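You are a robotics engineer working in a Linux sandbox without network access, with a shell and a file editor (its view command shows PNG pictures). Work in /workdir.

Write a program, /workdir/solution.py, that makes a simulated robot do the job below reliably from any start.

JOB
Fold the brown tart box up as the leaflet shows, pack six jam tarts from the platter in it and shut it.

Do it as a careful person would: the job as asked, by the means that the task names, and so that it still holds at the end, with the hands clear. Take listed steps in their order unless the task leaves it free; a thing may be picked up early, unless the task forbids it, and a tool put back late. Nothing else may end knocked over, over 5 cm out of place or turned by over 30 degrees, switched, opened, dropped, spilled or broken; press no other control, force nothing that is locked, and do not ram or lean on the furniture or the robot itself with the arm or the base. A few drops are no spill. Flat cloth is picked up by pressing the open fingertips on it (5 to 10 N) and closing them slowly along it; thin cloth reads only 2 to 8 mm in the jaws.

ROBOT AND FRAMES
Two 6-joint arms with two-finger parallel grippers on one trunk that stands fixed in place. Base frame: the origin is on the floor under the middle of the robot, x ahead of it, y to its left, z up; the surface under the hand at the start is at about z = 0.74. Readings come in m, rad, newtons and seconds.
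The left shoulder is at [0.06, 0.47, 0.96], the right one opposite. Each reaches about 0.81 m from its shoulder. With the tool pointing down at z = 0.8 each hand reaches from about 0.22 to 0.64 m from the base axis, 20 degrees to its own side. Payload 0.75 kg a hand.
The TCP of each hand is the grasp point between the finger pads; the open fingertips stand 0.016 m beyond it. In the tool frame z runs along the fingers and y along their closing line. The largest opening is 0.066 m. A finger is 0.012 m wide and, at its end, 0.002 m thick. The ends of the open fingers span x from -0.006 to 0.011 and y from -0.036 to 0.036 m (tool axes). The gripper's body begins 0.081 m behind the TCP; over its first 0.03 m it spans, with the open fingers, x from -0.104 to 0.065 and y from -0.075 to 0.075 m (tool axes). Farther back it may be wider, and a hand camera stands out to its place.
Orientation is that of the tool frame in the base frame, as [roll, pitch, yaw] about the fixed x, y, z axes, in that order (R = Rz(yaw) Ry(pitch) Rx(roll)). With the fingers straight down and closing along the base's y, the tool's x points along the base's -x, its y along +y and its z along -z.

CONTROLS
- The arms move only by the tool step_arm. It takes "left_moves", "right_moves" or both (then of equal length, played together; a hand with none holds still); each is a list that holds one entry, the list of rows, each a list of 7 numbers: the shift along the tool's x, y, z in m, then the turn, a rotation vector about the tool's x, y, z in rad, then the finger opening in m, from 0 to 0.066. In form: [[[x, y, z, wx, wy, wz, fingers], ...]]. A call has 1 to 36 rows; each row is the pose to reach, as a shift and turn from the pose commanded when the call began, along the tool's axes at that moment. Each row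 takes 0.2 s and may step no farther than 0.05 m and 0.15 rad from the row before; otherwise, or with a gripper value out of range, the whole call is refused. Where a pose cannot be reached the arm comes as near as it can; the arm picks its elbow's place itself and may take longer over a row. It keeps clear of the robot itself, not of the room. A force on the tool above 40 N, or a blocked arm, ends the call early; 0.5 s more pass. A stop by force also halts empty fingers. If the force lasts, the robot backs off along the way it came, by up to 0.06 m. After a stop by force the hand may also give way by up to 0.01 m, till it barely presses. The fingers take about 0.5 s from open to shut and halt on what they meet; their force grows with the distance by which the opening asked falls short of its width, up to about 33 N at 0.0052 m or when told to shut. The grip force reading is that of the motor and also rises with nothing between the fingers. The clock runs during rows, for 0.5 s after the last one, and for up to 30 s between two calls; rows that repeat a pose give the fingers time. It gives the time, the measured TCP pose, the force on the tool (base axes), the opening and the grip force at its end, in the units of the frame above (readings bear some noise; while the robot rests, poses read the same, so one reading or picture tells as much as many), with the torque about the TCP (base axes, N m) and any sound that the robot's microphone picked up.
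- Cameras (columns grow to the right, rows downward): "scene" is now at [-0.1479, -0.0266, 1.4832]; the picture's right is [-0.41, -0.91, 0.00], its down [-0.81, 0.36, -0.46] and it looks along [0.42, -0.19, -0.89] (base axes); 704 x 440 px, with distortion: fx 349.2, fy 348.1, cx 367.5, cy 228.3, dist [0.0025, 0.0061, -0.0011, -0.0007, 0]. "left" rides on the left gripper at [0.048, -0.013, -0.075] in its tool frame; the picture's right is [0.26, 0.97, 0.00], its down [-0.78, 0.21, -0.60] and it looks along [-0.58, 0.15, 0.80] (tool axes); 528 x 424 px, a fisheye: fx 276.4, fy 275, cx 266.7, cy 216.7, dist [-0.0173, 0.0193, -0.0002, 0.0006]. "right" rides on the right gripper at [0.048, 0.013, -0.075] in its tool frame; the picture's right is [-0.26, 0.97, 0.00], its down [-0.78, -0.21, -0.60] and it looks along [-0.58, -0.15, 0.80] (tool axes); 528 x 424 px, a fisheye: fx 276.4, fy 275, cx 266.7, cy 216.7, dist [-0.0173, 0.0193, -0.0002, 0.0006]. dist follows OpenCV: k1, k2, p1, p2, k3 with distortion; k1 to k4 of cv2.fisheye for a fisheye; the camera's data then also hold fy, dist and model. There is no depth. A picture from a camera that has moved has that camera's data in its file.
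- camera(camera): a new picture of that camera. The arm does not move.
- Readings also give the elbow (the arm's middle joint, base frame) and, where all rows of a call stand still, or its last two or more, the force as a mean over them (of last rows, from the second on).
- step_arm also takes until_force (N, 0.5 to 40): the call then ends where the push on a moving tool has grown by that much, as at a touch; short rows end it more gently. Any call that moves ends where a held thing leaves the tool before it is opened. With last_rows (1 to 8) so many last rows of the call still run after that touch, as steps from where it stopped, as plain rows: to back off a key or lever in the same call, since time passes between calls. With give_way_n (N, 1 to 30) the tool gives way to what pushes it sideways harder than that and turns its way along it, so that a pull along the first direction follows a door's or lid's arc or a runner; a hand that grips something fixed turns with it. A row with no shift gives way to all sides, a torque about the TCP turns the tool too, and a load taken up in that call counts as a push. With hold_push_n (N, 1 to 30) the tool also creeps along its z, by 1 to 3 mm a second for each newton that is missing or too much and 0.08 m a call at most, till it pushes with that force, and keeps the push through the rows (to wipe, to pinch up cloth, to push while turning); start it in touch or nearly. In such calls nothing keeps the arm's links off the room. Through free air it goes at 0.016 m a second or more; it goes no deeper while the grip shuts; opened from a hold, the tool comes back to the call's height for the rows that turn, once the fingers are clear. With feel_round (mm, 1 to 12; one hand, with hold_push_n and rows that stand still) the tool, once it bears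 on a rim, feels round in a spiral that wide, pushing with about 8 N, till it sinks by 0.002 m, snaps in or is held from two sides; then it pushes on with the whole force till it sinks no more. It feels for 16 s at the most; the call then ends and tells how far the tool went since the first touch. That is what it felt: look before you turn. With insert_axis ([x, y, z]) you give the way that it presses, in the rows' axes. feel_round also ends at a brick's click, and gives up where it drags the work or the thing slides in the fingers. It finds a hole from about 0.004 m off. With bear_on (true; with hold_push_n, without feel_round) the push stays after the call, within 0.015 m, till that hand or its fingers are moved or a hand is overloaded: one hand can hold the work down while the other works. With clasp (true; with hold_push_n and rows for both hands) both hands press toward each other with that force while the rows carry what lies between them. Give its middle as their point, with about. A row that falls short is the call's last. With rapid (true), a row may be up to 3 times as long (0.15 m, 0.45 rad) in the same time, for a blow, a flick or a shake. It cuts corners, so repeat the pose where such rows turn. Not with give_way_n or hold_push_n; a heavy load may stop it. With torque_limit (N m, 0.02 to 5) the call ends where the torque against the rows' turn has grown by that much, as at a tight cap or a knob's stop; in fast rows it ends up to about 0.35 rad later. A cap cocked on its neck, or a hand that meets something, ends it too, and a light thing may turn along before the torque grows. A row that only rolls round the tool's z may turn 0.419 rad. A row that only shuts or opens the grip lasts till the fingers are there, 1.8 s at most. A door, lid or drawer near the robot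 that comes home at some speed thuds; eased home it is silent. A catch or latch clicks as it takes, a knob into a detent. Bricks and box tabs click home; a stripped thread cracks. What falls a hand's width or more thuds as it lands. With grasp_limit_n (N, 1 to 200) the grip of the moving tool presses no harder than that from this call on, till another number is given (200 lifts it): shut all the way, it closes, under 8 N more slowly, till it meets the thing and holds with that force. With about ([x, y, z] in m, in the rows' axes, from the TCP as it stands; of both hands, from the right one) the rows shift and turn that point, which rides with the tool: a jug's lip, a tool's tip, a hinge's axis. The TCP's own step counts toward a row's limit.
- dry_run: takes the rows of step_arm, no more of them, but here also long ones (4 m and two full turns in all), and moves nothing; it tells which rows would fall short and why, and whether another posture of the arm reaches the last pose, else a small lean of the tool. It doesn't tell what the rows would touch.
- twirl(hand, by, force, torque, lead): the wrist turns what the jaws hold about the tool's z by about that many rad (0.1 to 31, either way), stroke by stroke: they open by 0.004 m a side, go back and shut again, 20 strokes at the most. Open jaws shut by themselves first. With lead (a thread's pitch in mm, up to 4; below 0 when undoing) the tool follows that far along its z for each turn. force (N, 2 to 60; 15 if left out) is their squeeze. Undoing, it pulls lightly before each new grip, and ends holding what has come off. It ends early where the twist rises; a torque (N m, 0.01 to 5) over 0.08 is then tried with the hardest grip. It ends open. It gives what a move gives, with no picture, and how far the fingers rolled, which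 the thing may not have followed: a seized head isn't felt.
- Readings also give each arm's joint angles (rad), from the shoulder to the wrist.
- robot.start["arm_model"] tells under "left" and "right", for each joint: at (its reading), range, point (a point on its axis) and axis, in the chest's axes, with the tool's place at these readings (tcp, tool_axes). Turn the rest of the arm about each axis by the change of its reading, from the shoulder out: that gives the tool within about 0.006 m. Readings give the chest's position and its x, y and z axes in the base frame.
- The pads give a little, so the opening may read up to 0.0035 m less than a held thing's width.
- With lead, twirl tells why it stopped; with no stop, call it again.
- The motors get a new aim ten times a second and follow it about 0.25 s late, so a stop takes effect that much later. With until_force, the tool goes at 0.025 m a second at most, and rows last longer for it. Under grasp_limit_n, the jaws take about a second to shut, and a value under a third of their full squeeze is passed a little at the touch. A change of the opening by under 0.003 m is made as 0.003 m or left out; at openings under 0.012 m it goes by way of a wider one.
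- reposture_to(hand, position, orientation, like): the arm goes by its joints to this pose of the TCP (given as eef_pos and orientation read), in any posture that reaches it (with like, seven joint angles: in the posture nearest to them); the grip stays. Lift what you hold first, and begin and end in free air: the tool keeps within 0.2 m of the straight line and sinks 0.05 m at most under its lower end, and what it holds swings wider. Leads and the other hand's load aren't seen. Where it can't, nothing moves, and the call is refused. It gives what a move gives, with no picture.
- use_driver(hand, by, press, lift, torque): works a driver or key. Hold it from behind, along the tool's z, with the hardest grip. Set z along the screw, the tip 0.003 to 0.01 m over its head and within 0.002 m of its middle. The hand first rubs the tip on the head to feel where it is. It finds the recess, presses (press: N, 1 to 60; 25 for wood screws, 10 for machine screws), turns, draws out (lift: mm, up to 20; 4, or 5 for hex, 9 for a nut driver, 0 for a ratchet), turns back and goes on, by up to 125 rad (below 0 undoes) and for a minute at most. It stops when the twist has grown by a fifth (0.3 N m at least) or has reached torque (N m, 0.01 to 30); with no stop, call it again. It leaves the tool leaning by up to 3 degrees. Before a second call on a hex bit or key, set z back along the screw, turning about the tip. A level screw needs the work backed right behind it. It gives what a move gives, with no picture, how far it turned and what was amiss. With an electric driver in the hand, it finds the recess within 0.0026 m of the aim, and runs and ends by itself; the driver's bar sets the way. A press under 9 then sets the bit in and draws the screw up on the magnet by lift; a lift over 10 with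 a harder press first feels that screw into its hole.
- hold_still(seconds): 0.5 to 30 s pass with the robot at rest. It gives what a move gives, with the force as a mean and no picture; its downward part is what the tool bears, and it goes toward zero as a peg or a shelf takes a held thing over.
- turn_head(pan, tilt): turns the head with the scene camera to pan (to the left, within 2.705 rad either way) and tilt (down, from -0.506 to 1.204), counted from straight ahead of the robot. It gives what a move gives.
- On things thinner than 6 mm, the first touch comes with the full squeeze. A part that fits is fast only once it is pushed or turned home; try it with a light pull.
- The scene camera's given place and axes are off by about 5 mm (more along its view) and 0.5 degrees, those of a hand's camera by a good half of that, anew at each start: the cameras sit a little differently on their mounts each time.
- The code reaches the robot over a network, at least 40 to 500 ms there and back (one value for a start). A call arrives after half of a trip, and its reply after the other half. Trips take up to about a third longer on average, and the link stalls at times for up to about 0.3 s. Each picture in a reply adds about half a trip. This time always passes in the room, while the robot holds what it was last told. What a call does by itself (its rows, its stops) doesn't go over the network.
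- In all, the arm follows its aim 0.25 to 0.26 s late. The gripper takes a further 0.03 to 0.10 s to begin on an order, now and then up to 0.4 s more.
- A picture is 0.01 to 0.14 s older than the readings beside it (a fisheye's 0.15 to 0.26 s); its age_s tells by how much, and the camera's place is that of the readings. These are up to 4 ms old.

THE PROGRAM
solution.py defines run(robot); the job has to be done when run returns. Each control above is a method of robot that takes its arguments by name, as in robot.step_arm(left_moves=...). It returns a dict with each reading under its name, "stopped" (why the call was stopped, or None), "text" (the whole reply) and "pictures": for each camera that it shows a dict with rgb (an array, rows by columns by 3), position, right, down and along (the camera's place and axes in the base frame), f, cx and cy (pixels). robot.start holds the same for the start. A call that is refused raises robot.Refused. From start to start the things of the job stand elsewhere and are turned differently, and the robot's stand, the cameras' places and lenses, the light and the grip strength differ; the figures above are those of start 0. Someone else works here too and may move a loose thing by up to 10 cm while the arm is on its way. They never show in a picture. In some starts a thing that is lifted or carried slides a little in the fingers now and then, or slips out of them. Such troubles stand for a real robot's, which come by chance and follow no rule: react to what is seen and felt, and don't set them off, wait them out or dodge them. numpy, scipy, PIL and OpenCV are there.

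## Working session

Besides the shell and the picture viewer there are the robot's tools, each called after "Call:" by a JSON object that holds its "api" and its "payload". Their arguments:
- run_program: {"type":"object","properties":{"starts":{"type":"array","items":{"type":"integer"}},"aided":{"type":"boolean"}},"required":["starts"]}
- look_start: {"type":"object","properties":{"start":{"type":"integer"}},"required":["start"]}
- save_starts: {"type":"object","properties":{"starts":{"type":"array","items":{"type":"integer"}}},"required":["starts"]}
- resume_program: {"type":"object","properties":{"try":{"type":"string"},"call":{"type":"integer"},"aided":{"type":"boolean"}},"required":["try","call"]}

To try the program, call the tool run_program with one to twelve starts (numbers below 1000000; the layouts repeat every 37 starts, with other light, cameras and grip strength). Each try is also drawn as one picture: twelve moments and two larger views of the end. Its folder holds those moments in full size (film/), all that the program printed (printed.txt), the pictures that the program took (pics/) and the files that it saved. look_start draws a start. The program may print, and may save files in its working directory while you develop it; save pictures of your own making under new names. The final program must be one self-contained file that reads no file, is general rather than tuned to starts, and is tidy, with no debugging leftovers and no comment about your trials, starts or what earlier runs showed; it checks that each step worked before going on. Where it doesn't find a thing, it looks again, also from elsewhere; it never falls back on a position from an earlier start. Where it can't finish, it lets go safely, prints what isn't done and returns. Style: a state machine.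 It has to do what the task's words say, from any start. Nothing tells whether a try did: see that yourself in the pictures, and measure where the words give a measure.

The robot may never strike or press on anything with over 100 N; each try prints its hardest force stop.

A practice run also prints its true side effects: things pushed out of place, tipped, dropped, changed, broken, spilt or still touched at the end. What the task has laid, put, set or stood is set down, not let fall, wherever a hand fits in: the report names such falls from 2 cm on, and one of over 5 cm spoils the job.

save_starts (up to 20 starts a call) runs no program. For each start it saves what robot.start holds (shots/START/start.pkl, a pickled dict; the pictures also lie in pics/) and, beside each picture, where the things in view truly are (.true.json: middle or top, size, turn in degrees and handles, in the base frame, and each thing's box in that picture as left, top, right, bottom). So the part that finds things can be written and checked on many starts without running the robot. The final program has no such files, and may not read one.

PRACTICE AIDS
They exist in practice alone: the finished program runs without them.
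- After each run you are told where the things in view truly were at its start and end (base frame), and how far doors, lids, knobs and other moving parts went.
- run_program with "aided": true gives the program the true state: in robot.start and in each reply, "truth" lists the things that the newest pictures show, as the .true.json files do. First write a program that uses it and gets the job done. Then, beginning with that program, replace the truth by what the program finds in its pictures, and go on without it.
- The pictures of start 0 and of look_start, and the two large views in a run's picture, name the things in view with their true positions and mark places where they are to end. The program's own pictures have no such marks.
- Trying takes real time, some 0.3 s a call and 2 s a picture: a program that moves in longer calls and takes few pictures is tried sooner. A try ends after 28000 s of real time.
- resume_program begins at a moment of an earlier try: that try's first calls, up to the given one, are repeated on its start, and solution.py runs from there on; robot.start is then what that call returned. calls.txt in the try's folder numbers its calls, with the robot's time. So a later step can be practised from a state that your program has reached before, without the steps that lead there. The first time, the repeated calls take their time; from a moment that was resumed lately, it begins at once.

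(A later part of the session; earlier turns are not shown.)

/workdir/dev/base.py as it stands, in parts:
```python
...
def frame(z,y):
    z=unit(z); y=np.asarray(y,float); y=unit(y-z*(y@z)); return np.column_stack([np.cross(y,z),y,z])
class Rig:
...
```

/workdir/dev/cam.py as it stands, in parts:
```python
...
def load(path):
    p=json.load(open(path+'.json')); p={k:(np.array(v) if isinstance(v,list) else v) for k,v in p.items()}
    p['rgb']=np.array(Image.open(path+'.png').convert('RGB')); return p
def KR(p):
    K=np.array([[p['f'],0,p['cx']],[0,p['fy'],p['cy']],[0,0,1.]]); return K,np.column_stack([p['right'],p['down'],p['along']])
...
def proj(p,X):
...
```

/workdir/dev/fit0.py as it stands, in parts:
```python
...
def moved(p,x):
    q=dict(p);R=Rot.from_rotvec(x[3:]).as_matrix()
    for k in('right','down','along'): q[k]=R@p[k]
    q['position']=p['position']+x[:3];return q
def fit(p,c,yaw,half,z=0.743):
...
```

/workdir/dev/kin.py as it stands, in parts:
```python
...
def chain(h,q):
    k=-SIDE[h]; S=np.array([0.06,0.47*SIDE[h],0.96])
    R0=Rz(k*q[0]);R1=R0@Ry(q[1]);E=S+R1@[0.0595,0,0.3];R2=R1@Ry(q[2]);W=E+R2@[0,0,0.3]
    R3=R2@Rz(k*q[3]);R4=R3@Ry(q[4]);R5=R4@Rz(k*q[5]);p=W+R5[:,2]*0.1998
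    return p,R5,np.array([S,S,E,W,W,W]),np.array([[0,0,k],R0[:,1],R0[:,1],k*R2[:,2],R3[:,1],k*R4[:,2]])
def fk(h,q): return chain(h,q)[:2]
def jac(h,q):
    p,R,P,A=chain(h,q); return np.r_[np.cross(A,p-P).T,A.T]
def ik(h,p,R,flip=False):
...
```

Call:
{"api": "run_program", "payload": {"starts": [8,1], "aided": true}}

```text
start 8: the program ran to its end; ended at 158 s after 154 calls; force stops 0; side effects: none; picture: runs/007_start8/film.png
truly, at the start (base frame, m): brown tart box middle [0.434, -0.112, 0.741], turned 176.0 degrees; jam tart middle [0.464, 0.348, 0.761], turned 64.0 degrees; brown tart box inside top [0.434, -0.113, 0.743], turned 176.0 degrees; jam tart middle [0.493, 0.266, 0.761], turned 40.0 degrees; jam tart middle [0.381, 0.322, 0.761], turned 100.0 degrees; jam tart middle [0.52, 0.179, 0.761], turned 54.0 degrees; jam tart middle [0.411, 0.234, 0.761], turned 24.0 degrees; jam tart middle [0.44, 0.156, 0.761], turned 66.0 degrees; brown tart box right side middle [0.316, -0.104, 0.741], turned to 0.0 degrees (shut 90.0, open 0.0); brown tart box right front ear middle [0.324, 0.021, 0.741], turned to 0.0 degrees (shut 90.0, open 0.0); platter middle [0.451, 0.251, 0.745], turned 19.0 degrees; brown tart box front wall middle [0.441, 0.011, 0.741], turned to -0.0 degrees (shut 90.0, open 0.0); brown tart box wall top middle [0.443, 0.036, 0.741], turned to 0.0 degrees (shut 90.0, open 0.0); brown tart box inner wall middle [0.444, 0.061, 0.741], turned to 0.0 degrees (shut 90.0, open 0.0); brown tart box right back ear middle [0.309, -0.227, 0.741], turned to 0.0 degrees (shut 90.0, open 0.0); brown tart box back wall middle [0.426, -0.235, 0.741], turned to -0.0 degrees (shut 90.0, open 0.0)
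truly, at the end (base frame, m): brown tart box middle [0.436, -0.109, 0.742], turned 176.0 degrees; jam tart middle [0.464, 0.348, 0.761], turned 64.0 degrees; brown tart box inside top [0.436, -0.111, 0.743], turned 176.0 degrees; jam tart middle [0.493, 0.266, 0.761], turned 40.0 degrees; jam tart middle [0.381, 0.322, 0.761], turned 100.0 degrees; jam tart middle [0.52, 0.179, 0.761], turned 54.0 degrees; jam tart middle [0.411, 0.234, 0.761], turned 24.0 degrees; jam tart middle [0.44, 0.156, 0.761], turned 66.0 degrees; brown tart box right front ear middle [0.327, 0.024, 0.742], turned to 0.0 degrees (shut 90.0, open 0.0); brown tart box wall top middle [0.446, 0.039, 0.742], turned to -0.0 degrees (shut 90.0, open 0.0); brown tart box front wall middle [0.444, 0.014, 0.742], turned to 0.0 degrees (shut 90.0, open 0.0); brown tart box inner wall middle [0.448, 0.063, 0.742], turned to -0.0 degrees (shut 90.0, open 0.0); brown tart box right side middle [0.318, -0.101, 0.742], turned to 0.0 degrees (shut 90.0, open 0.0); brown tart box left front ear middle [0.562, 0.008, 0.742], turned to 0.0 degrees (shut 90.0, open 0.0); platter middle [0.451, 0.251, 0.745], turned 19.0 degrees; brown tart box left side middle [0.554, -0.117, 0.742], turned to 0.0 degrees (shut 90.0, open 0.0)
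truly, parts that move: brown tart box right side turns from 90 (shut) to 0 (open) degrees: 0 at the start, 0 to 0 on the way, 0 at the end; brown tart box right front ear turns from 90 (shut) to 0 (open) degrees: 0 at the start, 0 to 0 on the way, 0 at the end; brown tart box front wall turns from 90 (shut) to 0 (open) degrees: -0 at the start, -0 to -0 on the way, 0 at the end; brown tart box wall top turns from 90 (shut) to 0 (open) degrees: 0 at the start, 0 to 0 on the way, -0 at the end; brown tart box inner wall turns from 90 (shut) to 0 (open) degrees: 0 at the start, 0 to 0 on the way, -0 at the end; brown tart box right back ear turns from 90 (shut) to 0 (open) degrees: 0 at the start, 0 to 0 on the way, 0 at the end; brown tart box back wall turns from 90 (shut) to 0 (open) degrees: -0 at the start, -0 to -0 on the way, 0 at the end; brown tart box left side turns from 90 (shut) to 0 (open) degrees: 0 at the start, 0 to 0 on the way, 0 at the end

start 1: the program ran to its end; ended at 190 s after 154 calls; force stops 0; side effects: none; picture: runs/007_start1/film.png
truly, at the start (base frame, m): brown tart box middle [0.371, -0.089, 0.741], turned 180.0 degrees; jam tart middle [0.399, 0.244, 0.761], turned 151.0 degrees; brown tart box inside top [0.371, -0.091, 0.743], turned 180.0 degrees; jam tart middle [0.421, 0.16, 0.761], turned -172.0 degrees; jam tart middle [0.511, 0.187, 0.761], turned 111.0 degrees; jam tart middle [0.59, 0.213, 0.761], turned 153.0 degrees; jam tart middle [0.57, 0.294, 0.761], turned 141.0 degrees; jam tart middle [0.482, 0.27, 0.761], turned 128.0 degrees; platter middle [0.496, 0.228, 0.745], turned 107.0 degrees; brown tart box right side middle [0.253, -0.089, 0.741], turned to 0.0 degrees (shut 90.0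, open 0.0); brown tart box right front ear middle [0.254, 0.037, 0.741], turned to 0.0 degrees (shut 90.0, open 0.0); brown tart box front wall middle [0.372, 0.034, 0.741], turned to -0.0 degrees (shut 90.0, open 0.0); brown tart box inner wall middle [0.372, 0.084, 0.741], turned to 0.0 degrees (shut 90.0, open 0.0); brown tart box wall top middle [0.372, 0.059, 0.741], turned to 0.0 degrees (shut 90.0, open 0.0); brown tart box right back ear middle [0.253, -0.211, 0.741], turned to 0.0 degrees (shut 90.0, open 0.0); brown tart box back wall middle [0.371, -0.212, 0.741], turned to -0.0 degrees (shut 90.0, open 0.0)
truly, at the end (base frame, m): brown tart box middle [0.371, -0.089, 0.741], turned 180.0 degrees; jam tart middle [0.399, 0.244, 0.761], turned 151.0 degrees; brown tart box inside top [0.371, -0.091, 0.743], turned 180.0 degrees; jam tart middle [0.421, 0.16, 0.761], turned -172.0 degrees; jam tart middle [0.511, 0.187, 0.761], turned 111.0 degrees; jam tart middle [0.482, 0.27, 0.761], turned 128.0 degrees; brown tart box front wall middle [0.372, 0.034, 0.741], turned to -0.0 degrees (shut 90.0, open 0.0); brown tart box right front ear middle [0.254, 0.037, 0.741], turned to 0.0 degrees (shut 90.0, open 0.0); brown tart box wall top middle [0.372, 0.059, 0.741], turned to 0.0 degrees (shut 90.0, open 0.0); brown tart box inner wall middle [0.372, 0.084, 0.741], turned to 0.0 degrees (shut 90.0, open 0.0); brown tart box right side middle [0.253, -0.089, 0.741], turned to 0.0 degrees (shut 90.0, open 0.0); brown tart box left front ear middle [0.49, 0.036, 0.741], turned to 0.0 degrees (shut 90.0, open 0.0); brown tart box left side middle [0.49, -0.089, 0.741], turned to 0.0 degrees (shut 90.0, open 0.0); brown tart box back wall middle [0.371, -0.212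, 0.741], turned to -0.0 degrees (shut 90.0, open 0.0); brown tart box right back ear middle [0.253, -0.211, 0.741], turned to 0.0 degrees (shut 90.0, open 0.0); platter middle [0.496, 0.228, 0.745], turned 107.0 degrees
truly, parts that move: brown tart box right side turns from 90 (shut) to 0 (open) degrees: 0 at the start, 0 to 0 on the way, 0 at the end; brown tart box right front ear turns from 90 (shut) to 0 (open) degrees: 0 at the start, 0 to 0 on the way, 0 at the end; brown tart box front wall turns from 90 (shut) to 0 (open) degrees: -0 at the start, -0 to -0 on the way, -0 at the end; brown tart box inner wall turns from 90 (shut) to 0 (open) degrees: 0 at the start, 0 to 0 on the way, 0 at the end; brown tart box wall top turns from 90 (shut) to 0 (open) degrees: 0 at the start, 0 to 0 on the way, 0 at the end; brown tart box right back ear turns from 90 (shut) to 0 (open) degrees: 0 at the start, 0 to 0 on the way, 0 at the end; brown tart box back wall turns from 90 (shut) to 0 (open) degrees: -0 at the start, -0 to -0 on the way, -0 at the end; brown tart box left side turns from 90 (shut) to 0 (open) degrees: 0 at the start, 0 to 0 on the way, 0 at the end
```

```bash
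ls /workdir/runs
```

```text
003_start8
004_start6
005_start6
006_start6
007_start1
007_start8
```

```bash
cd /workdir; cat > dev/ba.py <<'EOF'
import sys;sys.path.insert(0,'/workdir/dev')
from fit0 import *
import pickle
from kin import *
half=np.array([(0,191.5),(37,191.5),(39,194),(67,194),(69,191.5),(90,191.5),(93,148),(96.5,145),(98.5,152.5),(126,152.5),(138,134),(138,98),(140,98),(140,-98),(138,-98),(138,-129),(126,-148),(98,-148),(89,-150),(103,-156),(110,-163),(125,-192),(125,-321),(91,-333),(88,-338),(77,-372),(0,-372)])/1e3
creases=[((96.5,-85),(96.5,85)),((-85,101.7),(85,101.7)),((-85,-101.6),(85,-101.6)),((103,98.2),(134,98.2)),((103,-98.2),(134,-98.2))]
creases+=[((-a[0],a[1]),(-b[0],b[1])) for a,b in(creases[0],creases[3],creases[4])]
def cre():
    P=[];T=[]
    for a,b in np.array(creases)/1e3:
        L=np.linalg.norm(b-a)
        for t in np.arange(0,L,.005):P.append(a+(b-a)*t/L);T.append((b-a)/L)
    return np.array(P),np.array(T)
def fit2(p,c,yaw,half,x0=None):
    q,x,k,e,R=fit(p if x0 is None else moved(p,x0),c,yaw,half)
    return q,k,e,R
if __name__=='__main__':
  out={}
  for st,c,yaw in((1,(.3712,-.0892),179.85),(8,(.434,-.112),176.3)):
    s,log=pickle.load(open(f'runs/007_start{st}/log.pkl','rb'))
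    for i,l in enumerate(log):
        p=l['pic'];q,k,e,R=fit2(p,c,yaw,half)
        q,k,e,R=fit2(q,c,yaw,half)
        dR=KR(q)[1]@np.linalg.inv(KR(p)[1]);tp=q['position']+dR@(l['meas'][0]-p['position'])
        d=np.r_[tp-l['meas'][0],Rot.from_matrix(dR).as_rotvec()]
        l.update(q2=q,d=d,k=k,e=e,c=c,R=R)
        dq=np.linalg.solve(jac(l['h'],l['q']),d)
        f=fk(l['h'],l['q'])
        np.set_printoptions(precision=1)
        if st==1: print(l['h'][0],i,l.get('sg',' '),k,round(e,2),'tcp',d[:3]*1e3,'dq',np.degrees(dq),'q',np.degrees(l['q']).astype(int),'lag',np.degrees(l['q']-ik(l['h'],*l['cmd'])),'fk',round(np.linalg.norm(f[0]-l['meas'][0])*1e3,1))
    out[st]=log
  pickle.dump(out,open('/tmp/ba.pkl','wb'))
EOF
python3 dev/ba.py
```

```text
r 0   99 0.01 tcp [-15.    7.4  -7.3] dq [  2.8   0.5  -0.6 -10.6  -0.9   5.8] q [54 41 84 35 22 39] lag [ 0.6 -0.6 -0.2 -0.6  0.3  1.1] fk 0.1
r 1   177 0.51 tcp [-0.1 -3.  -2. ] dq [ 2.4  0.1  0.  -6.1  0.1  1.7] q [ 31  17 103   3  63 -16] lag [-0.3  1.  -0.5  0.9  0.3 -0.5] fk 0.5
r 2   163 0.48 tcp [-10.8  -7.3  -6.9] dq [ 2.3 -0.1 -0.  -5.8  0.1  1.4] q [  7  11 121  33  75  -4] lag [ 0.5  0.7 -0.2  0.7  0.2 -0.9] fk 0.4
r 3   96 0.54 tcp [-2.7 -1.4 -4.2] dq [ 3.8  1.2 -2.1 -6.5  1.4  4.7] q [  7  13 119  22  71  35] lag [-0.1 -0.2  0.6  1.4 -0.2 -1.2] fk 0.3
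r 4 1 91 0.53 tcp [-2.5 -2.8 -4.1] dq [ 3.4  1.2 -2.1 -6.3  1.5  4.2] q [  7  14 119  22  71  35] lag [ 0.2  1.   0.4  1.3  0.4 -0.8] fk 0.3
r 5 -1 96 0.47 tcp [-1.9 -1.8 -4.1] dq [ 3.7  1.4 -2.3 -6.6  1.6  4.5] q [  7  12 119  22  71  35] lag [-0.4 -0.5 -0.1  0.7  0.  -1.1] fk 0.2
r 6   148 0.44 tcp [-3.4 -6.9 -7. ] dq [ 1.3  0.3 -0.2 -5.3  0.6 -0.6] q [ 48  24 104  28  49  42] lag [-0.3 -0.8  0.6  0.4  0.3 -0.4] fk 0.4
r 7   180 0.48 tcp [ 1.8 -3.2 -1.2] dq [ 1.8  0.5 -0.3 -6.   0.6  1.2] q [ 46  56  34  -4 102 100] lag [ 0.3  1.1 -2.2  0.7  1.2 -0.3] fk 0.9
r 8   89 0.07 tcp [-5.7 -8.6  2.6] dq [ 2.  -2.7  3.8 -5.7 -2.8 -0.4] q [24 27 98  0 69 32] lag [ 0.3  0.3  0.3  0.9 -0.2 -0.1] fk 0.3
r 9   149 0.45 tcp [10.   2.8  5.5] dq [ 1.1  0.5 -1.5 -4.3  1.5 -1.2] q [ 49  11 127 -21  48  50] lag [-0.3  0.2 -0.7  0.8  0.2 -0.8] fk 0.2
r 10 1 148 0.48 tcp [10.2  2.7  5.8] dq [ 1.1  0.4 -1.4 -4.2  1.4 -1.4] q [ 50  11 127 -21  48  51] lag [0.5 0.2 0.1 0.6 0.5 0.1] fk 0.1
r 11 -1 150 0.48 tcp [10.3  3.1  5.7] dq [ 1.2  0.5 -1.4 -4.5  1.4 -1.2] q [ 49  11 127 -21  48  51] lag [-0.3 -0.6 -0.5  0.4 -0.3 -0.5] fk 0.6
r 12   106 0.46 tcp [-8.4 -6.5 -6. ] dq [ 1.7 -1.   2.  -5.2 -1.1 -1.2] q [47 37 82 23 48 97] lag [-0.3 -0.4  0.2  0.2  0.2 -0.5] fk 0.6
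r 13   135 0.48 tcp [ 1.5 -8.2 -7.8] dq [ 1.6  1.  -1.3 -5.9  0.9  1.4] q [39 45 77 19 83 71] lag [ 0.1 -0.5  0.4  0.5  0.1 -0.2] fk 0.3
r 14   87 0.07 tcp [ 2.6  4.6 -3.7] dq [ 2.7  1.6 -1.7 -7.5  0.8  3.4] q [58 44 73 -7 63 66] lag [-0.3  0.8 -0.   0.4  0.7 -0. ] fk 0.4
r 15   152 0.47 tcp [ 6.1 -6.2  0.3] dq [ 1.6  1.  -1.6 -5.3  1.8  0.6] q [ 36  19 111   6  72  14] lag [ 0.1  0.7  0.2  0.6 -1.1 -0.3] fk 0.5
r 16 1 148 0.41 tcp [ 6.  -6.7  0.5] dq [ 1.6  0.9 -1.6 -5.3  1.9  0.4] q [ 36  19 110   6  73  14] lag [ 0.1  0.9  0.1  0.6  0.2 -0.3] fk 0.6
r 17 -1 154 0.44 tcp [ 7.  -6.3  0.5] dq [ 1.4  1.2 -1.9 -5.2  2.2  0.4] q [ 35  18 110   5  73  13] lag [-0.8 -0.2 -0.7  0.2 -0.2 -1.1] fk 0.2
r 18   108 0.25 tcp [-2.1 -2.6 -2.9] dq [ 1.2  0.7 -1.7 -5.   2.5 -0.2] q [61 37 77 19 49 30] lag [-0.  -0.5  0.3 -0.2  0.5  0.1] fk 0.3
r 19   99 0.5 tcp [-0.6 -0.2 -5.7] dq [ 3.9  1.7 -2.2 -7.5  1.3  4.1] q [ 18   5 123  18  57  92] lag [ 0.2  0.2 -0.1  1.   0.1 -1.2] fk 0.5
r 20   73 0.04 tcp [-3.9  6.2 -5.9] dq [  1.7   1.6  -2.7 -11.5   1.4   7.4] q [ 38   7 132  59  21  73] lag [ 0.1 -0.7 -0.7 -0.6  0.6  1.1] fk 0.3
r 21   125 0.38 tcp [-11.3  -6.9 -13.1] dq [ 1.1  1.2 -0.8 -5.7  0.8 -0.6] q [ 1 36 99 40 70  8] lag [ 0.5  0.2 -0.   1.2  0.5 -0.1] fk 0.4
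r 22 1 88 0.23 tcp [-16.  -11.5 -10.8] dq [-0.1  0.7  0.7 -4.5  1.1 -6.6] q [ 1 37 99 40 70  8] lag [ 0.4  1.3  0.5  1.2  0.4 -0.2] fk 0.3
r 23 -1 135 0.44 tcp [-10.8  -5.8 -12.7] dq [ 1.3  0.9 -0.6 -5.6  0.3 -0.4] q [ 1 36 98 40 70  7] lag [ 0.  -0.2 -0.3  0.8  0.1 -0.9] fk 0.2
r 24   128 0.47 tcp [ 3.2 -3.  -9.9] dq [ 2.5  3.8 -5.  -6.   3.7  4.6] q [  5  26  98  25  85 -34] lag [-0.2  1.3 -0.1  1.   0.2 -0.1] fk 0.4
r 25   139 0.53 tcp [-0.2  1.   1.2] dq [ 2.8  0.7 -1.5 -6.5  1.7  2.6] q [ 46  36  77   1  76 -39] lag [-0.1 -0.4 -0.1  0.4  0.5 -0. ] fk 0.4
r 26   145 0.46 tcp [ 5.2 -3.7 -2.7] dq [ 1.4  1.4 -2.  -5.6  1.5  1.4] q [ 48  58  46   4 118  13] lag [ 0.3 -0.2 -0.4  0.   0.3 -0.5] fk 0.3
r 27   139 0.13 tcp [-15.2  -9.   10.5] dq [ 1.  -4.1  4.  -3.9 -0.2 -3. ] q [19 40 71 34 94 69] lag [-0.   1.9 -1.4  0.5  0.8 -0.3] fk 0.4
r 28 1 135 0.48 tcp [-12.   -3.7  -8.5] dq [ 2.3 -1.8  2.4 -6.1 -1.8  0.2] q [19 40 72 34 94 69] lag [-0.   1.9 -0.7  0.6  0.8  0. ] fk 0.6
r 29 -1 141 0.26 tcp [-14.9  -8.5   6.8] dq [ 1.2 -3.8  3.9 -4.2 -0.6 -2.4] q [19 38 72 34 93 69] lag [-0.2 -0.1 -0.3  0.5  0.1 -0.6] fk 0.3
r 30   180 0.48 tcp [ 8.5 -3.2  0.4] dq [ 1.2  1.  -1.7 -5.5  1.6  0.2] q [57 46 66 -2 82 76] lag [-0.1 -0.9  1.1  0.4 -0.6 -0.6] fk 0.6
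r 31   144 0.46 tcp [10.3 -2.8 -1.3] dq [ 1.5  1.8 -2.1 -5.9  1.8  1.1] q [46 28 89 -7 76 92] lag [-0.1  1.2 -0.9  0.7  0.1 -0.9] fk 0.2
l 32   147 0.09 tcp [-9.9 -7.1 -9.2] dq [  3.4  -2.2   8.5 -10.7  -8.5  10.2] q [ 54  43  65 -25  58  -6] lag [-0.4 -0.3  0.  -0.1  0.9 -0.4] fk 0.3
l 33   220 0.49 tcp [-0.8 -5.2 -5.7] dq [ 1.2  0.9 -1.1 -2.3 -0.7  1.6] q [ 48  39  80  26  61 -31] lag [ 0.4  1.4 -0.8 -0.7 -0.1  0.6] fk 0.3
l 34   166 0.49 tcp [ 1.6 -4.4 -7. ] dq [ 1.   1.4 -2.  -2.2  0.   1.4] q [48 45 58 24 87  8] lag [ 0.   0.2 -0.3 -0.4  0.4 -0.3] fk 0.7
l 35   176 0.07 tcp [-2.3 -7.7 -0.2] dq [ 1.6  0.5 -0.8 -3.2 -0.2  2.8] q [ 50  45  73  -6  51 -16] lag [-0.4  1.1 -0.8 -0.2  0.6  0.2] fk 0.3
l 36 1 168 0.46 tcp [-1.9 -7.4 -1.7] dq [ 1.6  0.6 -0.5 -3.3 -0.7  2.7] q [ 51  46  74  -6  51 -16] lag [-0.2  1.5  0.   0.1  0.6 -0. ] fk 0.6
l 37 -1 175 0.45 tcp [-2.3 -8.  -0.3] dq [ 1.7  0.5 -0.7 -3.5 -0.4  2.9] q [ 51  44  72  -7  51 -17] lag [-0.3  0.3 -1.4 -0.4  0.6 -0.4] fk 0.3
l 38   156 0.04 tcp [-1.1 -9.  -1. ] dq [ 1.3  1.2 -1.3 -3.2  0.1  2.1] q [ 61  50  64 -29  56  12] lag [-0.2  0.5 -0.6  0.1  0.4 -0.5] fk 0.6
l 39   211 0.47 tcp [ -3.   -4.7 -11.1] dq [ 2.1 -0.6  3.4 -4.3 -5.3  2.5] q [54 36 70  0 69 -9] lag [ 0.1  1.5 -0.9 -0.7  0.5  0.4] fk 0.7
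l 40   121 0.03 tcp [ 0.9 -2.4 -5.7] dq [ 1.2  0.3  0.8 -3.3 -2.2  1.6] q [54 30 81  1 55 50] lag [-0.4  1.2 -0.4 -0.3  0.3 -0.4] fk 0.5
l 41   109 0.43 tcp [ 5.4 -3.8 -1.5] dq [ 0.2  1.1 -1.4 -1.9  0.3  0.4] q [ 63  30  88 -13  52  76] lag [-0.6 -0.  -0.2 -0.4 -0.2 -0.6] fk 0.6
l 42 1 99 0.39 tcp [ 7.3 -3.3  1.1] dq [-0.5  0.8 -1.6 -0.4  0.4 -0.6] q [ 63  32  88 -12  52  77] lag [ 0.2  1.3  0.3 -0.3  0.3  0.4] fk 0.6
l 43 -1 121 0.45 tcp [ 4.7 -2.7 -3.1] dq [ 0.4  0.9 -0.6 -2.5 -0.5  0.8] q [ 63  31  86 -13  52  76] lag [-0.2  0.4 -1.6 -0.7  0.6 -0.4] fk 0.6
l 44   159 0.36 tcp [ 2.  -4.5 -7.5] dq [ 0.7  1.8 -2.9 -2.3  0.6  2.4] q [47 44 72 48 69 11] lag [ 0.2 -0.  -0.  -0.8 -0.2  0.6] fk 0.1
l 45   169 0.45 tcp [-0.8 -3.3 -4.9] dq [ 1.1  0.3 -0.4 -2.8 -1.   1.2] q [39 44 62 31 61 46] lag [ 0.1  0.3  0.3 -0.1  0.2 -0.3] fk 0.7
l 46   197 0.49 tcp [ 0.9 -5.3 -6.5] dq [ 1.   1.5 -2.5 -2.1  0.3  2.1] q [37 46 64 39 80 -9] lag [ 0.1  0.4 -0.8 -0.4  0.4  1. ] fk 0.3
l 47   185 0.49 tcp [-1.3 -6.1 -3.1] dq [ 1.3  0.8 -1.5 -2.5 -0.1  2.1] q [ 46  50  56  19  74 -11] lag [-0.2  0.3 -0.6 -0.3  0.7  0.4] fk 0.4
l 48 1 187 0.47 tcp [-1.  -5.9 -3.8] dq [ 1.3  0.9 -1.5 -2.4 -0.2  1.9] q [ 46  51  57  18  74 -11] lag [-0.4  1.3  0.1 -0.6  0.7  0.2] fk 1.0
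l 49 -1 182 0.47 tcp [-1.5 -6.4 -3.4] dq [ 1.4  0.8 -1.4 -2.6 -0.3  2.1] q [ 46  50  55  18  74 -11] lag [-0.1  0.3 -1.7 -0.8  0.9  0.1] fk 0.7
l 50   140 0.48 tcp [ 2.9 -6.  -3.3] dq [ 0.6  2.  -2.7 -2.2  0.4  0.3] q [ 72  60  39 -27 101 -10] lag [-0.2  0.4 -0.3 -0.6  0.2  0.2] fk 0.3
l 51   177 0.06 tcp [ 2.8  1.  -9.5] dq [ 0.9 -3.3  8.8 -3.3 -6.8  1.8] q [ 67  64  28 -15 100  15] lag [ 0.2  1.6 -1.6 -0.9  1.1 -0.7] fk 0.4
l 52   141 0.01 tcp [  5.7   7.7 -12.7] dq [ 0.4 -2.8  8.3 -4.1 -8.3 -0.6] q [62 54 52 -4 71 22] lag [ 0.1  2.  -1.5 -0.9  1.1 -0.1] fk 0.3
l 53   74 0.37 tcp [ 2.9  0.3 -7.8] dq [ 0.5  2.2 -3.3 -2.   1.5  1.6] q [ 51  63  37  21 104  83] lag [ 0.2  2.8 -3.2 -0.6  1.4  0.5] fk 0.8
l 54 1 75 0.44 tcp [ 2.4  0.5 -8.8] dq [ 0.5  2.5 -3.5 -2.   1.7  1.9] q [ 50  63  39  22 103  83] lag [-0.   2.2 -1.6 -0.2  0.9  0.9] fk 0.7
l 55 -1 74 0.08 tcp [ 3.6 -0.2 -8. ] dq [ 0.5  2.8 -4.2 -2.   2.1  2. ] q [ 50  61  39  21 103  82] lag [-0.1  0.7 -1.2 -0.5  0.5 -0. ] fk 0.4
l 56   82 0.06 tcp [-0.   4.1 -5.3] dq [ 0.3 -1.6  4.  -1.4 -2.9 -0. ] q [ 53  52  44  12  78 135] lag [-0.   1.7 -0.1 -0.6  0.6 -0.1] fk 0.4
l 57   27 0.0 tcp [-0.5 -0.4 -8. ] dq [ 0.6  0.8 -0.8 -2.2 -0.2  1. ] q [56 60 41 34 74 94] lag [-0.4  0.1 -0.3 -0.8  0.4  0.5] fk 0.3
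l 58   88 0.03 tcp [-1.5  3.8 -4.4] dq [ 0.2 -1.1  3.1 -0.6 -2.6 -1.2] q [ 54  48  58  15  57 127] lag [ 0.1  1.9 -1.2 -0.4  0.5 -0.1] fk 0.1
l 59   121 0.45 tcp [-0.6 -1.1 -5.7] dq [ 0.9  0.3  0.6 -3.3 -1.8  1.4] q [54 43 72 12 40 81] lag [ 0.1  1.7 -1.2 -0.7  1.   0.3] fk 0.3
l 60 1 122 0.46 tcp [ 0.  -0.3 -5.5] dq [ 0.7  0.4  0.4 -2.8 -1.3  1.1] q [54 43 73 12 40 82] lag [ 0.2  1.6 -0.2 -0.9  0.6  0.9] fk 0.6
l 61 -1 123 0.47 tcp [-0.5 -2.3 -4.4] dq [ 0.9  0.5 -0.1 -3.2 -1.   1.7] q [53 42 72 12 40 81] lag [-0.2  0.3 -1.2 -0.9  0.6  0.1] fk 0.7
l 62   128 0.04 tcp [ -0.3  -1.8 -11.6] dq [ 0.9  0.9 -0.5 -2.7 -1.2  0.5] q [55 51 53 35 77 25] lag [-0.1  0.4 -0.8 -1.2  0.4  1.1] fk 0.4
l 63   55 0.08 tcp [-0.3  0.6 -5.2] dq [ 0.6  0.4 -0.2 -1.7 -0.4  0.8] q [51 49 67 26 70 82] lag [-0.1  1.1 -1.  -0.5  0.6 -0.3] fk 0.7
```

```bash
cd /workdir; python3 - <<'EOF'
import pickle,sys
sys.path.insert(0,'dev')
from cam import *
o=pickle.load(open('/tmp/ba.pkl','rb'))
L=o[1]+o[8]
sc=[]
for i,l in enumerate(L):
    c=(l['q2']['position']-[*l['c'],.743])@l['R']
    sc.append((c[2]/max(abs(c[0])-.14,1e-3),i,c))
sc.sort(key=lambda a:a[0]);print([(s[1],s[2]) for s in sc[:5]])
W=Image.new('RGB',(2112,848))
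for k,i in enumerate((sc[0][1],sc[3][1])): W.paste(Image.fromarray(L[i]['pic']['rgb']).resize((1056,848),Image.BICUBIC),(1056*k,0))
W.save('/tmp/m.png')
EOF
```

```text
[(80, array([-0.0918,  0.0683,  0.0962])), (36, array([0.0019, 0.1829, 0.0978])), (14, array([-0.0855,  0.0725,  0.1017])), (38, array([-0.0309,  0.1152,  0.1044])), (35, array([0.006 , 0.1796, 0.1057]))]
```

View /tmp/m.png

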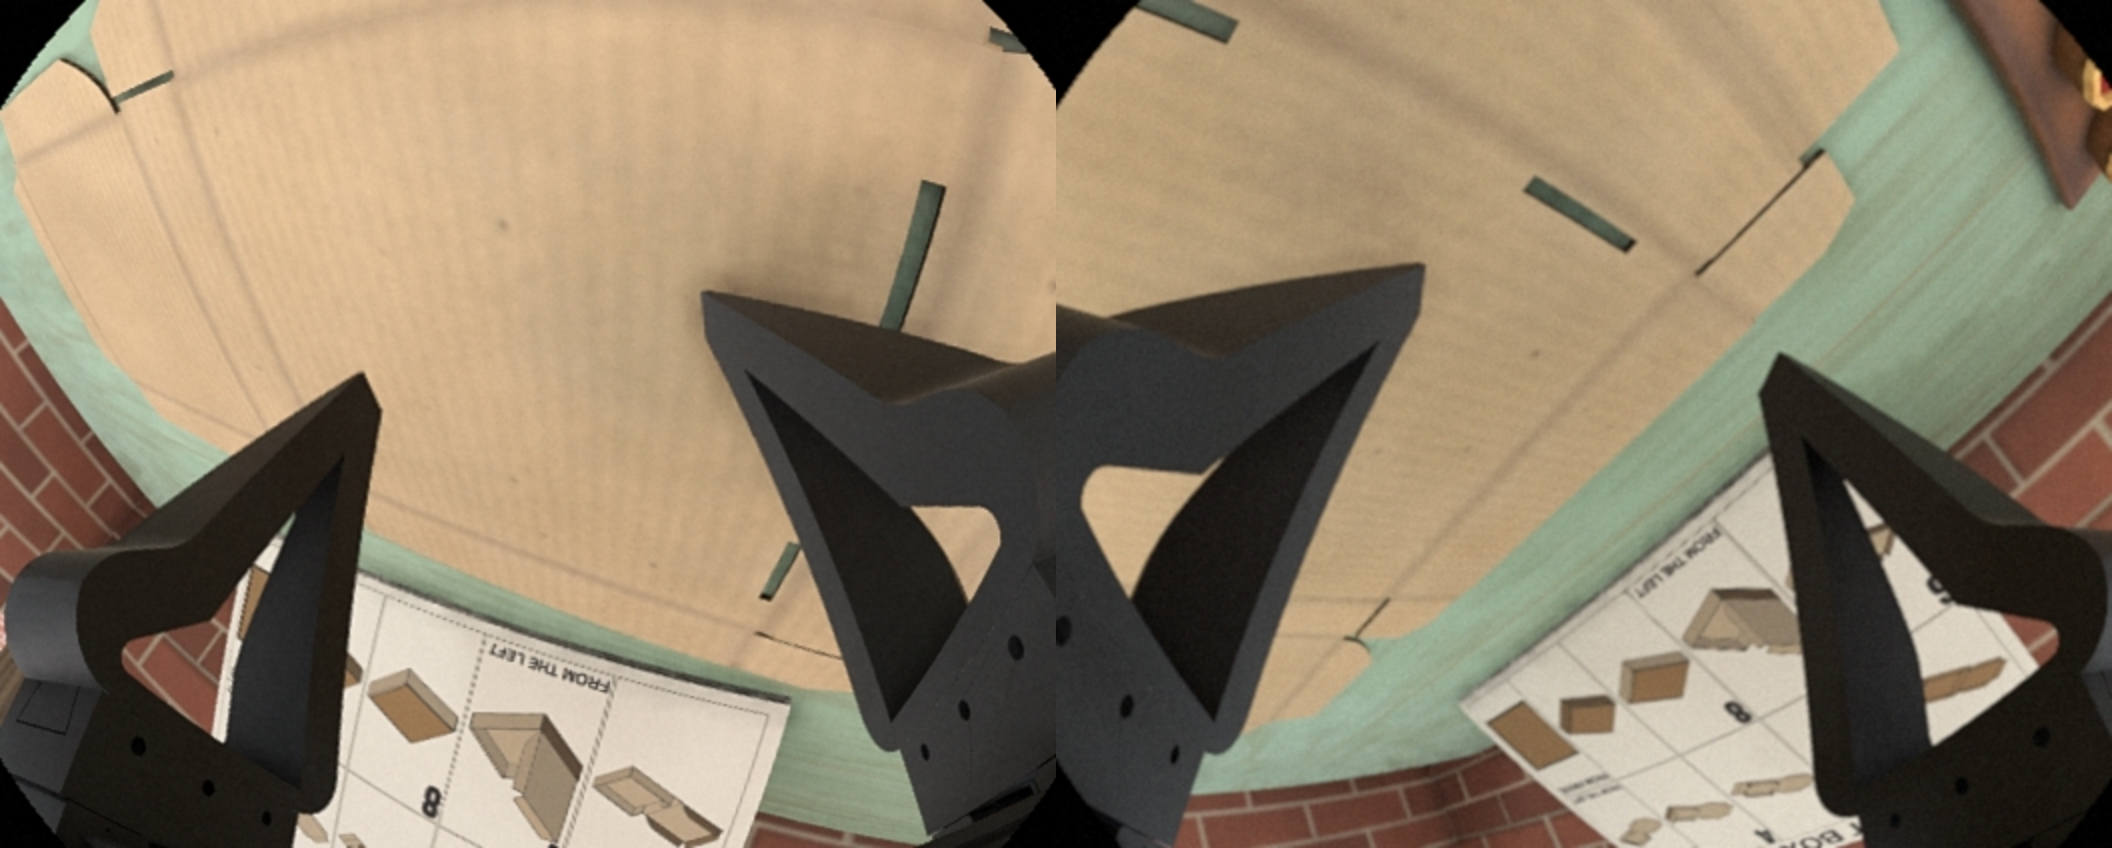

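```bash
cd /workdir; cat > dev/ba2.py <<'EOF'
import sys;sys.path.insert(0,'/workdir/dev')
from ba import *
np.set_printoptions(precision=2,suppress=True,linewidth=200)
o=pickle.load(open('/tmp/ba.pkl','rb'))
ZT=.743
# vertices (half), segments as index pairs, kind 0 silhouette, 1 crease
V=list(map(tuple,half*1e3));segs=[(i,i+1,0) for i in range(len(V)-1)]
n=len(V);V+=[(34,97.5),(70,97.5),(70,93),(34,93)];segs+=[(n+1,n,0),(n+2,n+1,0),(n+3,n+2,0),(n,n+3,0)]
n=len(V);V+=[(98.5,100),(98,-100),(94,-100),(94,-143)];segs+=[(n,8,0),(17,n+1,0),(n+2,n+3,0)]
NF=len(V)
for a,b,k in [((96.5,-85),(96.5,85),0),((0,101.7),(85,101.7),0),((0,-101.6),(85,-101.6),0),((103,98.2),(134,98.2),0),((103,-98.2),(134,-98.2),0),((0,-145),(85,-145),1),((91.5,-160),(91.5,-325),1),((0,-338),(80,-338),1)]:
    n=len(V);V+=[a,b];segs.append((n,n+1,1))
V=np.array(V,float)/1e3;V0=V.copy()
sigV=np.full(V.shape,.004);sigV[NF:NF+10]=.0002;sigV[V[:,0]==0,0]=1e-5
S=[]
for a,b,k in segs:
    L=np.linalg.norm(V[b]-V[a])
    if L<.004: continue
    m=max(1,int(L/.005))
    for t in (np.arange(m)+.5)/m:
        for sg in(1,-1): S.append((a,b,t,k,sg))
S=np.array(S);IA,IB,TT,KK,SG=S[:,0].astype(int),S[:,1].astype(int),S[:,2],S[:,3],S[:,4]
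def pts(V):
    P=V[IA]*(1-TT[:,None])+V[IB]*TT[:,None];T=V[IB]-V[IA];T/=np.linalg.norm(T,axis=1)[:,None];N=np.c_[-T[:,1],T[:,0]]
    M=np.c_[SG,SG*0+1];return np.c_[P*M,0*SG],np.c_[N*M,0*SG],np.c_[T*M,0*SG]
def grav(h,q):
    p,R,P,A=chain(h,q);ms=[(.8,(P[1]+P[2])/2,1),(.9,P[2]*.4+P[3]*.6,2),(.9,P[3]+R[:,2]*.09,5)]
    return np.array([sum(np.cross(c-P[j],[0,0,-9.8*m])@A[j] for m,c,k in ms if k>=j) for j in range(6)])
def campose(l,a,e):
    h=l['h'];p0,R0=fk(h,l['q']);p1,R1=fk(h,l['q']+a[:6]+a[12:18]*l['g'])
    pic=l['pic'];Rc=R0.T@KR(pic)[1];pm,Rm=l['meas'];tc=Rm.T@(pic['position']-pm);Rc=Rm.T@KR(pic)[1]
    p1=p1+(pm-p0)+e[:3];R1=Rot.from_rotvec(e[3:]).as_matrix()@R1@R0.T@Rm
    C=R1@Rot.from_rotvec(a[9:12]).as_matrix()@Rc
    return dict(pic,position=p1+R1@(tc+a[6:9]),right=C[:,0],down=C[:,1],along=C[:,2])
def meas(l,q,X,N,T,rng):
    u=proj(q,X);t=proj(q,X+T*1e-3)-u;n=np.c_[-t[:,1],t[:,0]];n/=np.linalg.norm(n,axis=1)[:,None]
    dn=((proj(q,X+N*1e-3)-u)*n).sum(1);n*=np.sign(dn)[:,None];dn=abs(dn)
    s=np.arange(-rng,rng+.01,.25);uv=u[:,None]+n[:,None]*s[None,:,None]
    f=lambda I,o:map_coordinates(I,[uv[...,1]+(o*n[:,1])[:,None],uv[...,0]+(o*n[:,0])[:,None]],order=1,cval=0)
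    g=f(l['im'],-1)-f(l['im'],1);bad=(f(l['dk'],0)<1)
    g[bad]=0;g/=10
    w=dn*4;gc=(np.minimum(f(l['lum'],w),f(l['lum'],-w))*0+(f(l['lum'],w)+f(l['lum'],-w))/2-(f(l['lum'],0)*2+f(l['lum'],w/4)+f(l['lum'],-w/4))/4)/4;gc[(f(l['dk'],w)<1)|(f(l['dk'],-w)<1)|bad]=0
    g=np.where(KK[:,None]==1,gc,g);k=g.argmax(1)
    near=((q['position']-X)*N).sum(1)>0.15*(q['position'][2]-ZT)
    ok=(g.max(1)>1)&(k>0)&(k<len(s)-1)&~(near&(KK==0))&(dn>.5)&~bad.any(1)
    return ok,u+n*s[k][:,None],n,np.where(KK==1,1/(.5+dn*.6),1/.5)
L=o[1]+o[8][:32]+o[8][32:]
for i,l in enumerate(L):
    l['st']=0 if i<64 else 1;l['arm']=2*l['st']+(l['h']=='left');l['box']=l['st'];l['g']=grav(l['h'],l['q'])
    f=l['pic']['rgb'].astype(np.float32);l['im']=gaussian_filter(f[...,0]-f[...,1],.7);l['lum']=gaussian_filter(f[...,:2].mean(2),1)
    l['dk']=cv2.erode(1-cv2.morphologyEx((f.max(2)<80).astype(np.uint8),cv2.MORPH_OPEN,np.ones((5,5))),np.ones((7,7))).astype(float)
L=L[:96]
A=np.zeros((3,18));
for a in range(3): A[a,:6]=np.median([np.linalg.solve(jac(l['h'],l['q']),l['d']) for l in L if l['arm']==a],0)
Bx=np.array([[.3712,-.0892,np.radians(-.15)],[.434,-.112,np.radians(-3.7)]]);B0=Bx.copy()
E=np.zeros((len(L),6));sigA=np.r_[[.06]*6,[.003]*3,[.006]*3,1e-5,.004,.006,.02,.02,.02]
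def W(b,P): return P@Rz(b[2]).T+[b[0],b[1],ZT]
for it,(rng,se) in enumerate([(12,3),(8,3),(6,3),(5,2),(4,2),(3,2),(3,1),(2.5,1),(2.5,1),(2.5,1)]):
    nv=V.size;n=nv+54+6+6*len(L);H=np.zeros((n,n));gv=np.zeros(n);tot=[]
    P,N,T=pts(V)
    for i,l in enumerate(L):
        a=A[l['arm']];b=Bx[l['box']];q=campose(l,a,E[i]);X=W(b,P);R=Rz(b[2])
        ok,tg,nn,w=meas(l,q,X,N@R.T,T@R.T,rng);X=X[ok];tg=tg[ok];nn=nn[ok];w=w[ok]
        res=lambda q,X:((proj(q,X)-tg)*nn).sum(1)*w
        r=res(q,X);J=np.zeros((len(r),n));ep=1e-6
        dX=np.stack([(res(q,X+R[:,k]*ep)-r)/ep for k in(0,1)],1)*np.c_[SG[ok],SG[ok]*0+1]
        for k in(0,1):
            J[np.arange(len(r)),2*IA[ok]+k]+=dX[:,k]*(1-TT[ok]);J[np.arange(len(r)),2*IB[ok]+k]+=dX[:,k]*TT[ok]
        for k in range(18): J[:,nv+18*l['arm']+k]=(res(campose(l,a+ep*np.eye(18)[k],E[i]),X)-r)/ep
        for k in range(3): J[:,nv+54+3*l['box']+k]=(res(q,W(b+ep*np.eye(3)[k],P[ok]))-r)/ep
        for k in range(6): J[:,nv+60+6*i+k]=(res(campose(l,a,E[i]+ep*np.eye(6)[k]),X)-r)/ep
        wt=1/(1+(r/(rng*.7))**2);c=np.flatnonzero(abs(J).sum(0));H[np.ix_(c,c)]+=J[:,c].T@(J[:,c]*wt[:,None]);gv+=J.T@(r*wt);tot.append(r/w);l['n']=len(r)
    x=np.r_[(V-V0).ravel(),A.ravel(),(Bx-B0).ravel(),E.ravel()];sg=np.r_[sigV.ravel()*(1 if it>1 else .01),np.tile(sigA,3),[.0004,.0004,.003]*2,np.tile([.001*se]*3+[.005*se]*3,len(L))]
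    d=-np.linalg.solve(H+np.diag(sg**-2),gv+x/sg**2)
    V+=d[:nv].reshape(-1,2);A+=d[nv:nv+54].reshape(3,18);Bx+=d[nv+54:nv+60].reshape(2,3);E+=d[nv+60:].reshape(-1,6)
    tot=np.concatenate(tot)
print(len(tot),np.median(abs(tot)))
print([tuple(map(float,np.round(v*1e3,1))) for v in V])
for a in A: print('off',np.degrees(a[:6]),'cam',a[6:9]*1e3,np.degrees(a[9:12]),'compl deg/Nm',np.degrees(a[12:]))
print('resid',E.std(0)[:3]*1e3,np.degrees(E.std(0)[3:]))
D=np.array([np.degrees(np.linalg.solve(jac(l['h'],l['q']),e)) for l,e in zip(L,E)]);print('dq med abs',np.median(abs(D),0))
for i in(3,4,5,9,10,11,15,16,17,21,22,23,35,36,37,41,42,43): print(i,E[i,:3]*1e3,np.degrees(E[i,3:]),D[i],L[i]['n'])
pickle.dump((V,A,E,Bx,[dict(h=l['h'],q=l['q'],g=l['g'],arm=l['arm'],cmd=l['cmd'],f=l['f'],n=l['n']) for l in L]),open('/tmp/ba2.pkl','wb'))
EOF
time python3 dev/ba2.py
```

```text
15054 0.24999999999999772
[(-0.0, 192.8), (36.9, 192.9), (39.0, 195.9), (67.1, 195.8), (69.0, 193.0), (91.3, 192.8), (94.2, 147.2), (99.6, 143.8), (100.0, 154.4), (128.0, 154.3), (138.2, 134.3), (138.1, 98.1), (140.1, 98.2), (140.0, -97.8), (138.2, -98.0), (138.1, -129.4), (128.0, -149.7), (99.7, -149.6), (86.0, -149.2), (102.4, -154.5), (111.9, -162.9), (127.4, -189.0), (127.3, -318.7), (99.3, -329.8), (85.1, -345.9), (75.6, -373.8), (-0.0, -373.8), (35.0, 97.2), (71.6, 97.1), (71.3, 92.8), (35.1, 92.9), (100.2, 99.9), (99.8, -100.0), (96.5, -100.0), (96.5, -143.1), (96.5, -85.0), (96.5, 85.0), (-0.0, 101.9), (85.0, 102.8), (0.0, -101.5), (85.0, -101.3), (103.0, 97.3), (134.0, 97.7), (103.0, -98.2), (134.0, -98.5), (-0.0, -145.9), (84.7, -146.2), (92.1, -160.2), (91.6, -325.1), (-0.0, -338.5), (79.9, -338.9)]
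off [ 1.92  0.38 -0.08 -5.8   0.69  0.77] cam [ 0.61  1.22 -0.3 ] [ 0.15 -0.09  0.  ] compl deg/Nm [ 0.   -0.01 -0.08 -0.13 -0.05  0.  ]
off [ 0.68  0.18  0.51 -1.8  -0.23  1.  ] cam [-3.62 -0.81  1.  ] [-0.15 -0.13  0.01] compl deg/Nm [ 0.    0.01 -0.17 -0.19  0.02  0.  ]
off [-0.89 -0.57  0.65  2.1  -0.21 -0.04] cam [ 3.04  0.25 -1.71] [-0.08 -0.32  0.01] compl deg/Nm [ 0.    0.05 -0.13 -0.04  0.03  0.  ]
resid [0.39 0.4  0.35] [0.12 0.12 0.09]
dq med abs [0.05 0.08 0.11 0.07 0.13 0.11]
3 [-0.49  0.11  0.22] [-0.06 -0.05 -0.02] [ 0.06 -0.14  0.12 -0.03 -0.06  0.09] 146
4 [-0.48 -0.12  0.28] [-0.05 -0.01 -0.03] [ 0.01 -0.13  0.11 -0.03 -0.02  0.06] 141
5 [-0.35 -0.1   0.21] [-0.03 -0.05  0.  ] [ 0.01 -0.12  0.1  -0.03 -0.04  0.02] 158
9 [-0.02 -0.65  0.39] [0.09 0.21 0.14] [-0.19 -0.15  0.07  0.25 -0.   -0.54] 156
10 [ 0.25 -0.45  0.26] [0.06 0.18 0.15] [-0.19 -0.08  0.01  0.19 -0.   -0.5 ] 151
11 [ 0.73 -0.22  0.48] [0.1  0.08 0.24] [-0.19 -0.09 -0.03  0.11 -0.04 -0.52] 165
15 [ 0.17 -0.11  0.26] [ 0.01  0.12 -0.  ] [-0.07  0.04 -0.09  0.05  0.15 -0.09] 194
16 [ 0.15 -0.09 -0.14] [-0.06  0.18 -0.04] [-0.06  0.14 -0.13  0.05  0.18 -0.04] 194
17 [-0.12 -0.19  0.2 ] [-0.01  0.1  -0.02] [-0.04  0.   -0.02  0.04  0.11 -0.04] 195
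21 [-0.03 -0.15  0.17] [-0.17 -0.05 -0.05] [ 0.03 -0.11  0.08 -0.1  -0.12  0.13] 172
22 [-0.06  0.02  0.1 ] [-0.13 -0.07 -0.01] [ 0.04 -0.1   0.08 -0.07 -0.13  0.08] 162
23 [ 0.78 -0.08  0.18] [-0.23 -0.32 -0.09] [ 0.06 -0.16  0.07 -0.09 -0.34  0.07] 194
35 [0.27 0.2  0.52] [0.07 0.1  0.11] [-0.04  0.02 -0.18  0.06  0.28  0.  ] 104
36 [0.06 0.03 0.21] [-0.04  0.1  -0.03] [-0.05 -0.01 -0.04  0.15  0.06 -0.17] 95
37 [0.31 0.01 0.23] [ 0.09 -0.09  0.11] [ 0.03  0.03 -0.11 -0.18  0.11  0.21] 102
41 [-0.31  0.02  0.03] [0.05 0.07 0.06] [ 0.02  0.01 -0.05  0.06  0.12  0.03] 125
42 [-0.22  0.27 -0.08] [ 0.05 -0.06  0.03] [ 0.04 -0.03  0.08 -0.11 -0.01  0.14] 98
43 [ 0.04  0.26 -0.22] [0.04 0.03 0.01] [-0.02  0.01  0.02  0.02  0.02 -0.03] 138
real	0m15.018s
user	0m24.190s
sys	0m0.655s
```

```bash
cd /workdir
cat > solution.py <<'EOF'
import sys;sys.path.insert(0,'/workdir/dev')
from base import *
from kin import *
def run(robot):
    g=Rig(robot);h='right';log=[]
    D=frame([0,0,-1],[0,1,0])
    def go(p,R=D,tag='',grip=None,**k):
        r=g.go(right=(np.array(p),R,grip),**k)
        log.append(dict(tag=tag,cmd=g.cmd[h],meas=g.meas(h),q=np.delete(r[h+'_joint angles'],2),f=r[h+'_ft_force'],t=r['clock'],stop=r['stopped'],text=r['text']))
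    P=np.array([.45,-.62,.85]);go(P,grip=0.0)
    for k in range(3): go(P,tag='hold',hold=5)
    for ax in range(3):
        for d in (2,4,6,8,10,12,10,8,6,4,2,0,-2,-4,-6,-8,-6,-4,-2,0):
            go(P+np.eye(3)[ax]*d*1e-3,tag=f'{ax} {d}')
    for z in (.80,.78,.77,.765,.76,.755,.75,.745,.74,.735,.73,.725,.73,.735,.74,.745,.75,.755,.76,.765,.77,.78):
        go([.45,-.62,z],tag=f'z {z}')
    pickle.dump(log,open('log.pkl','wb'))
EOF
```

```text
(no output)
```

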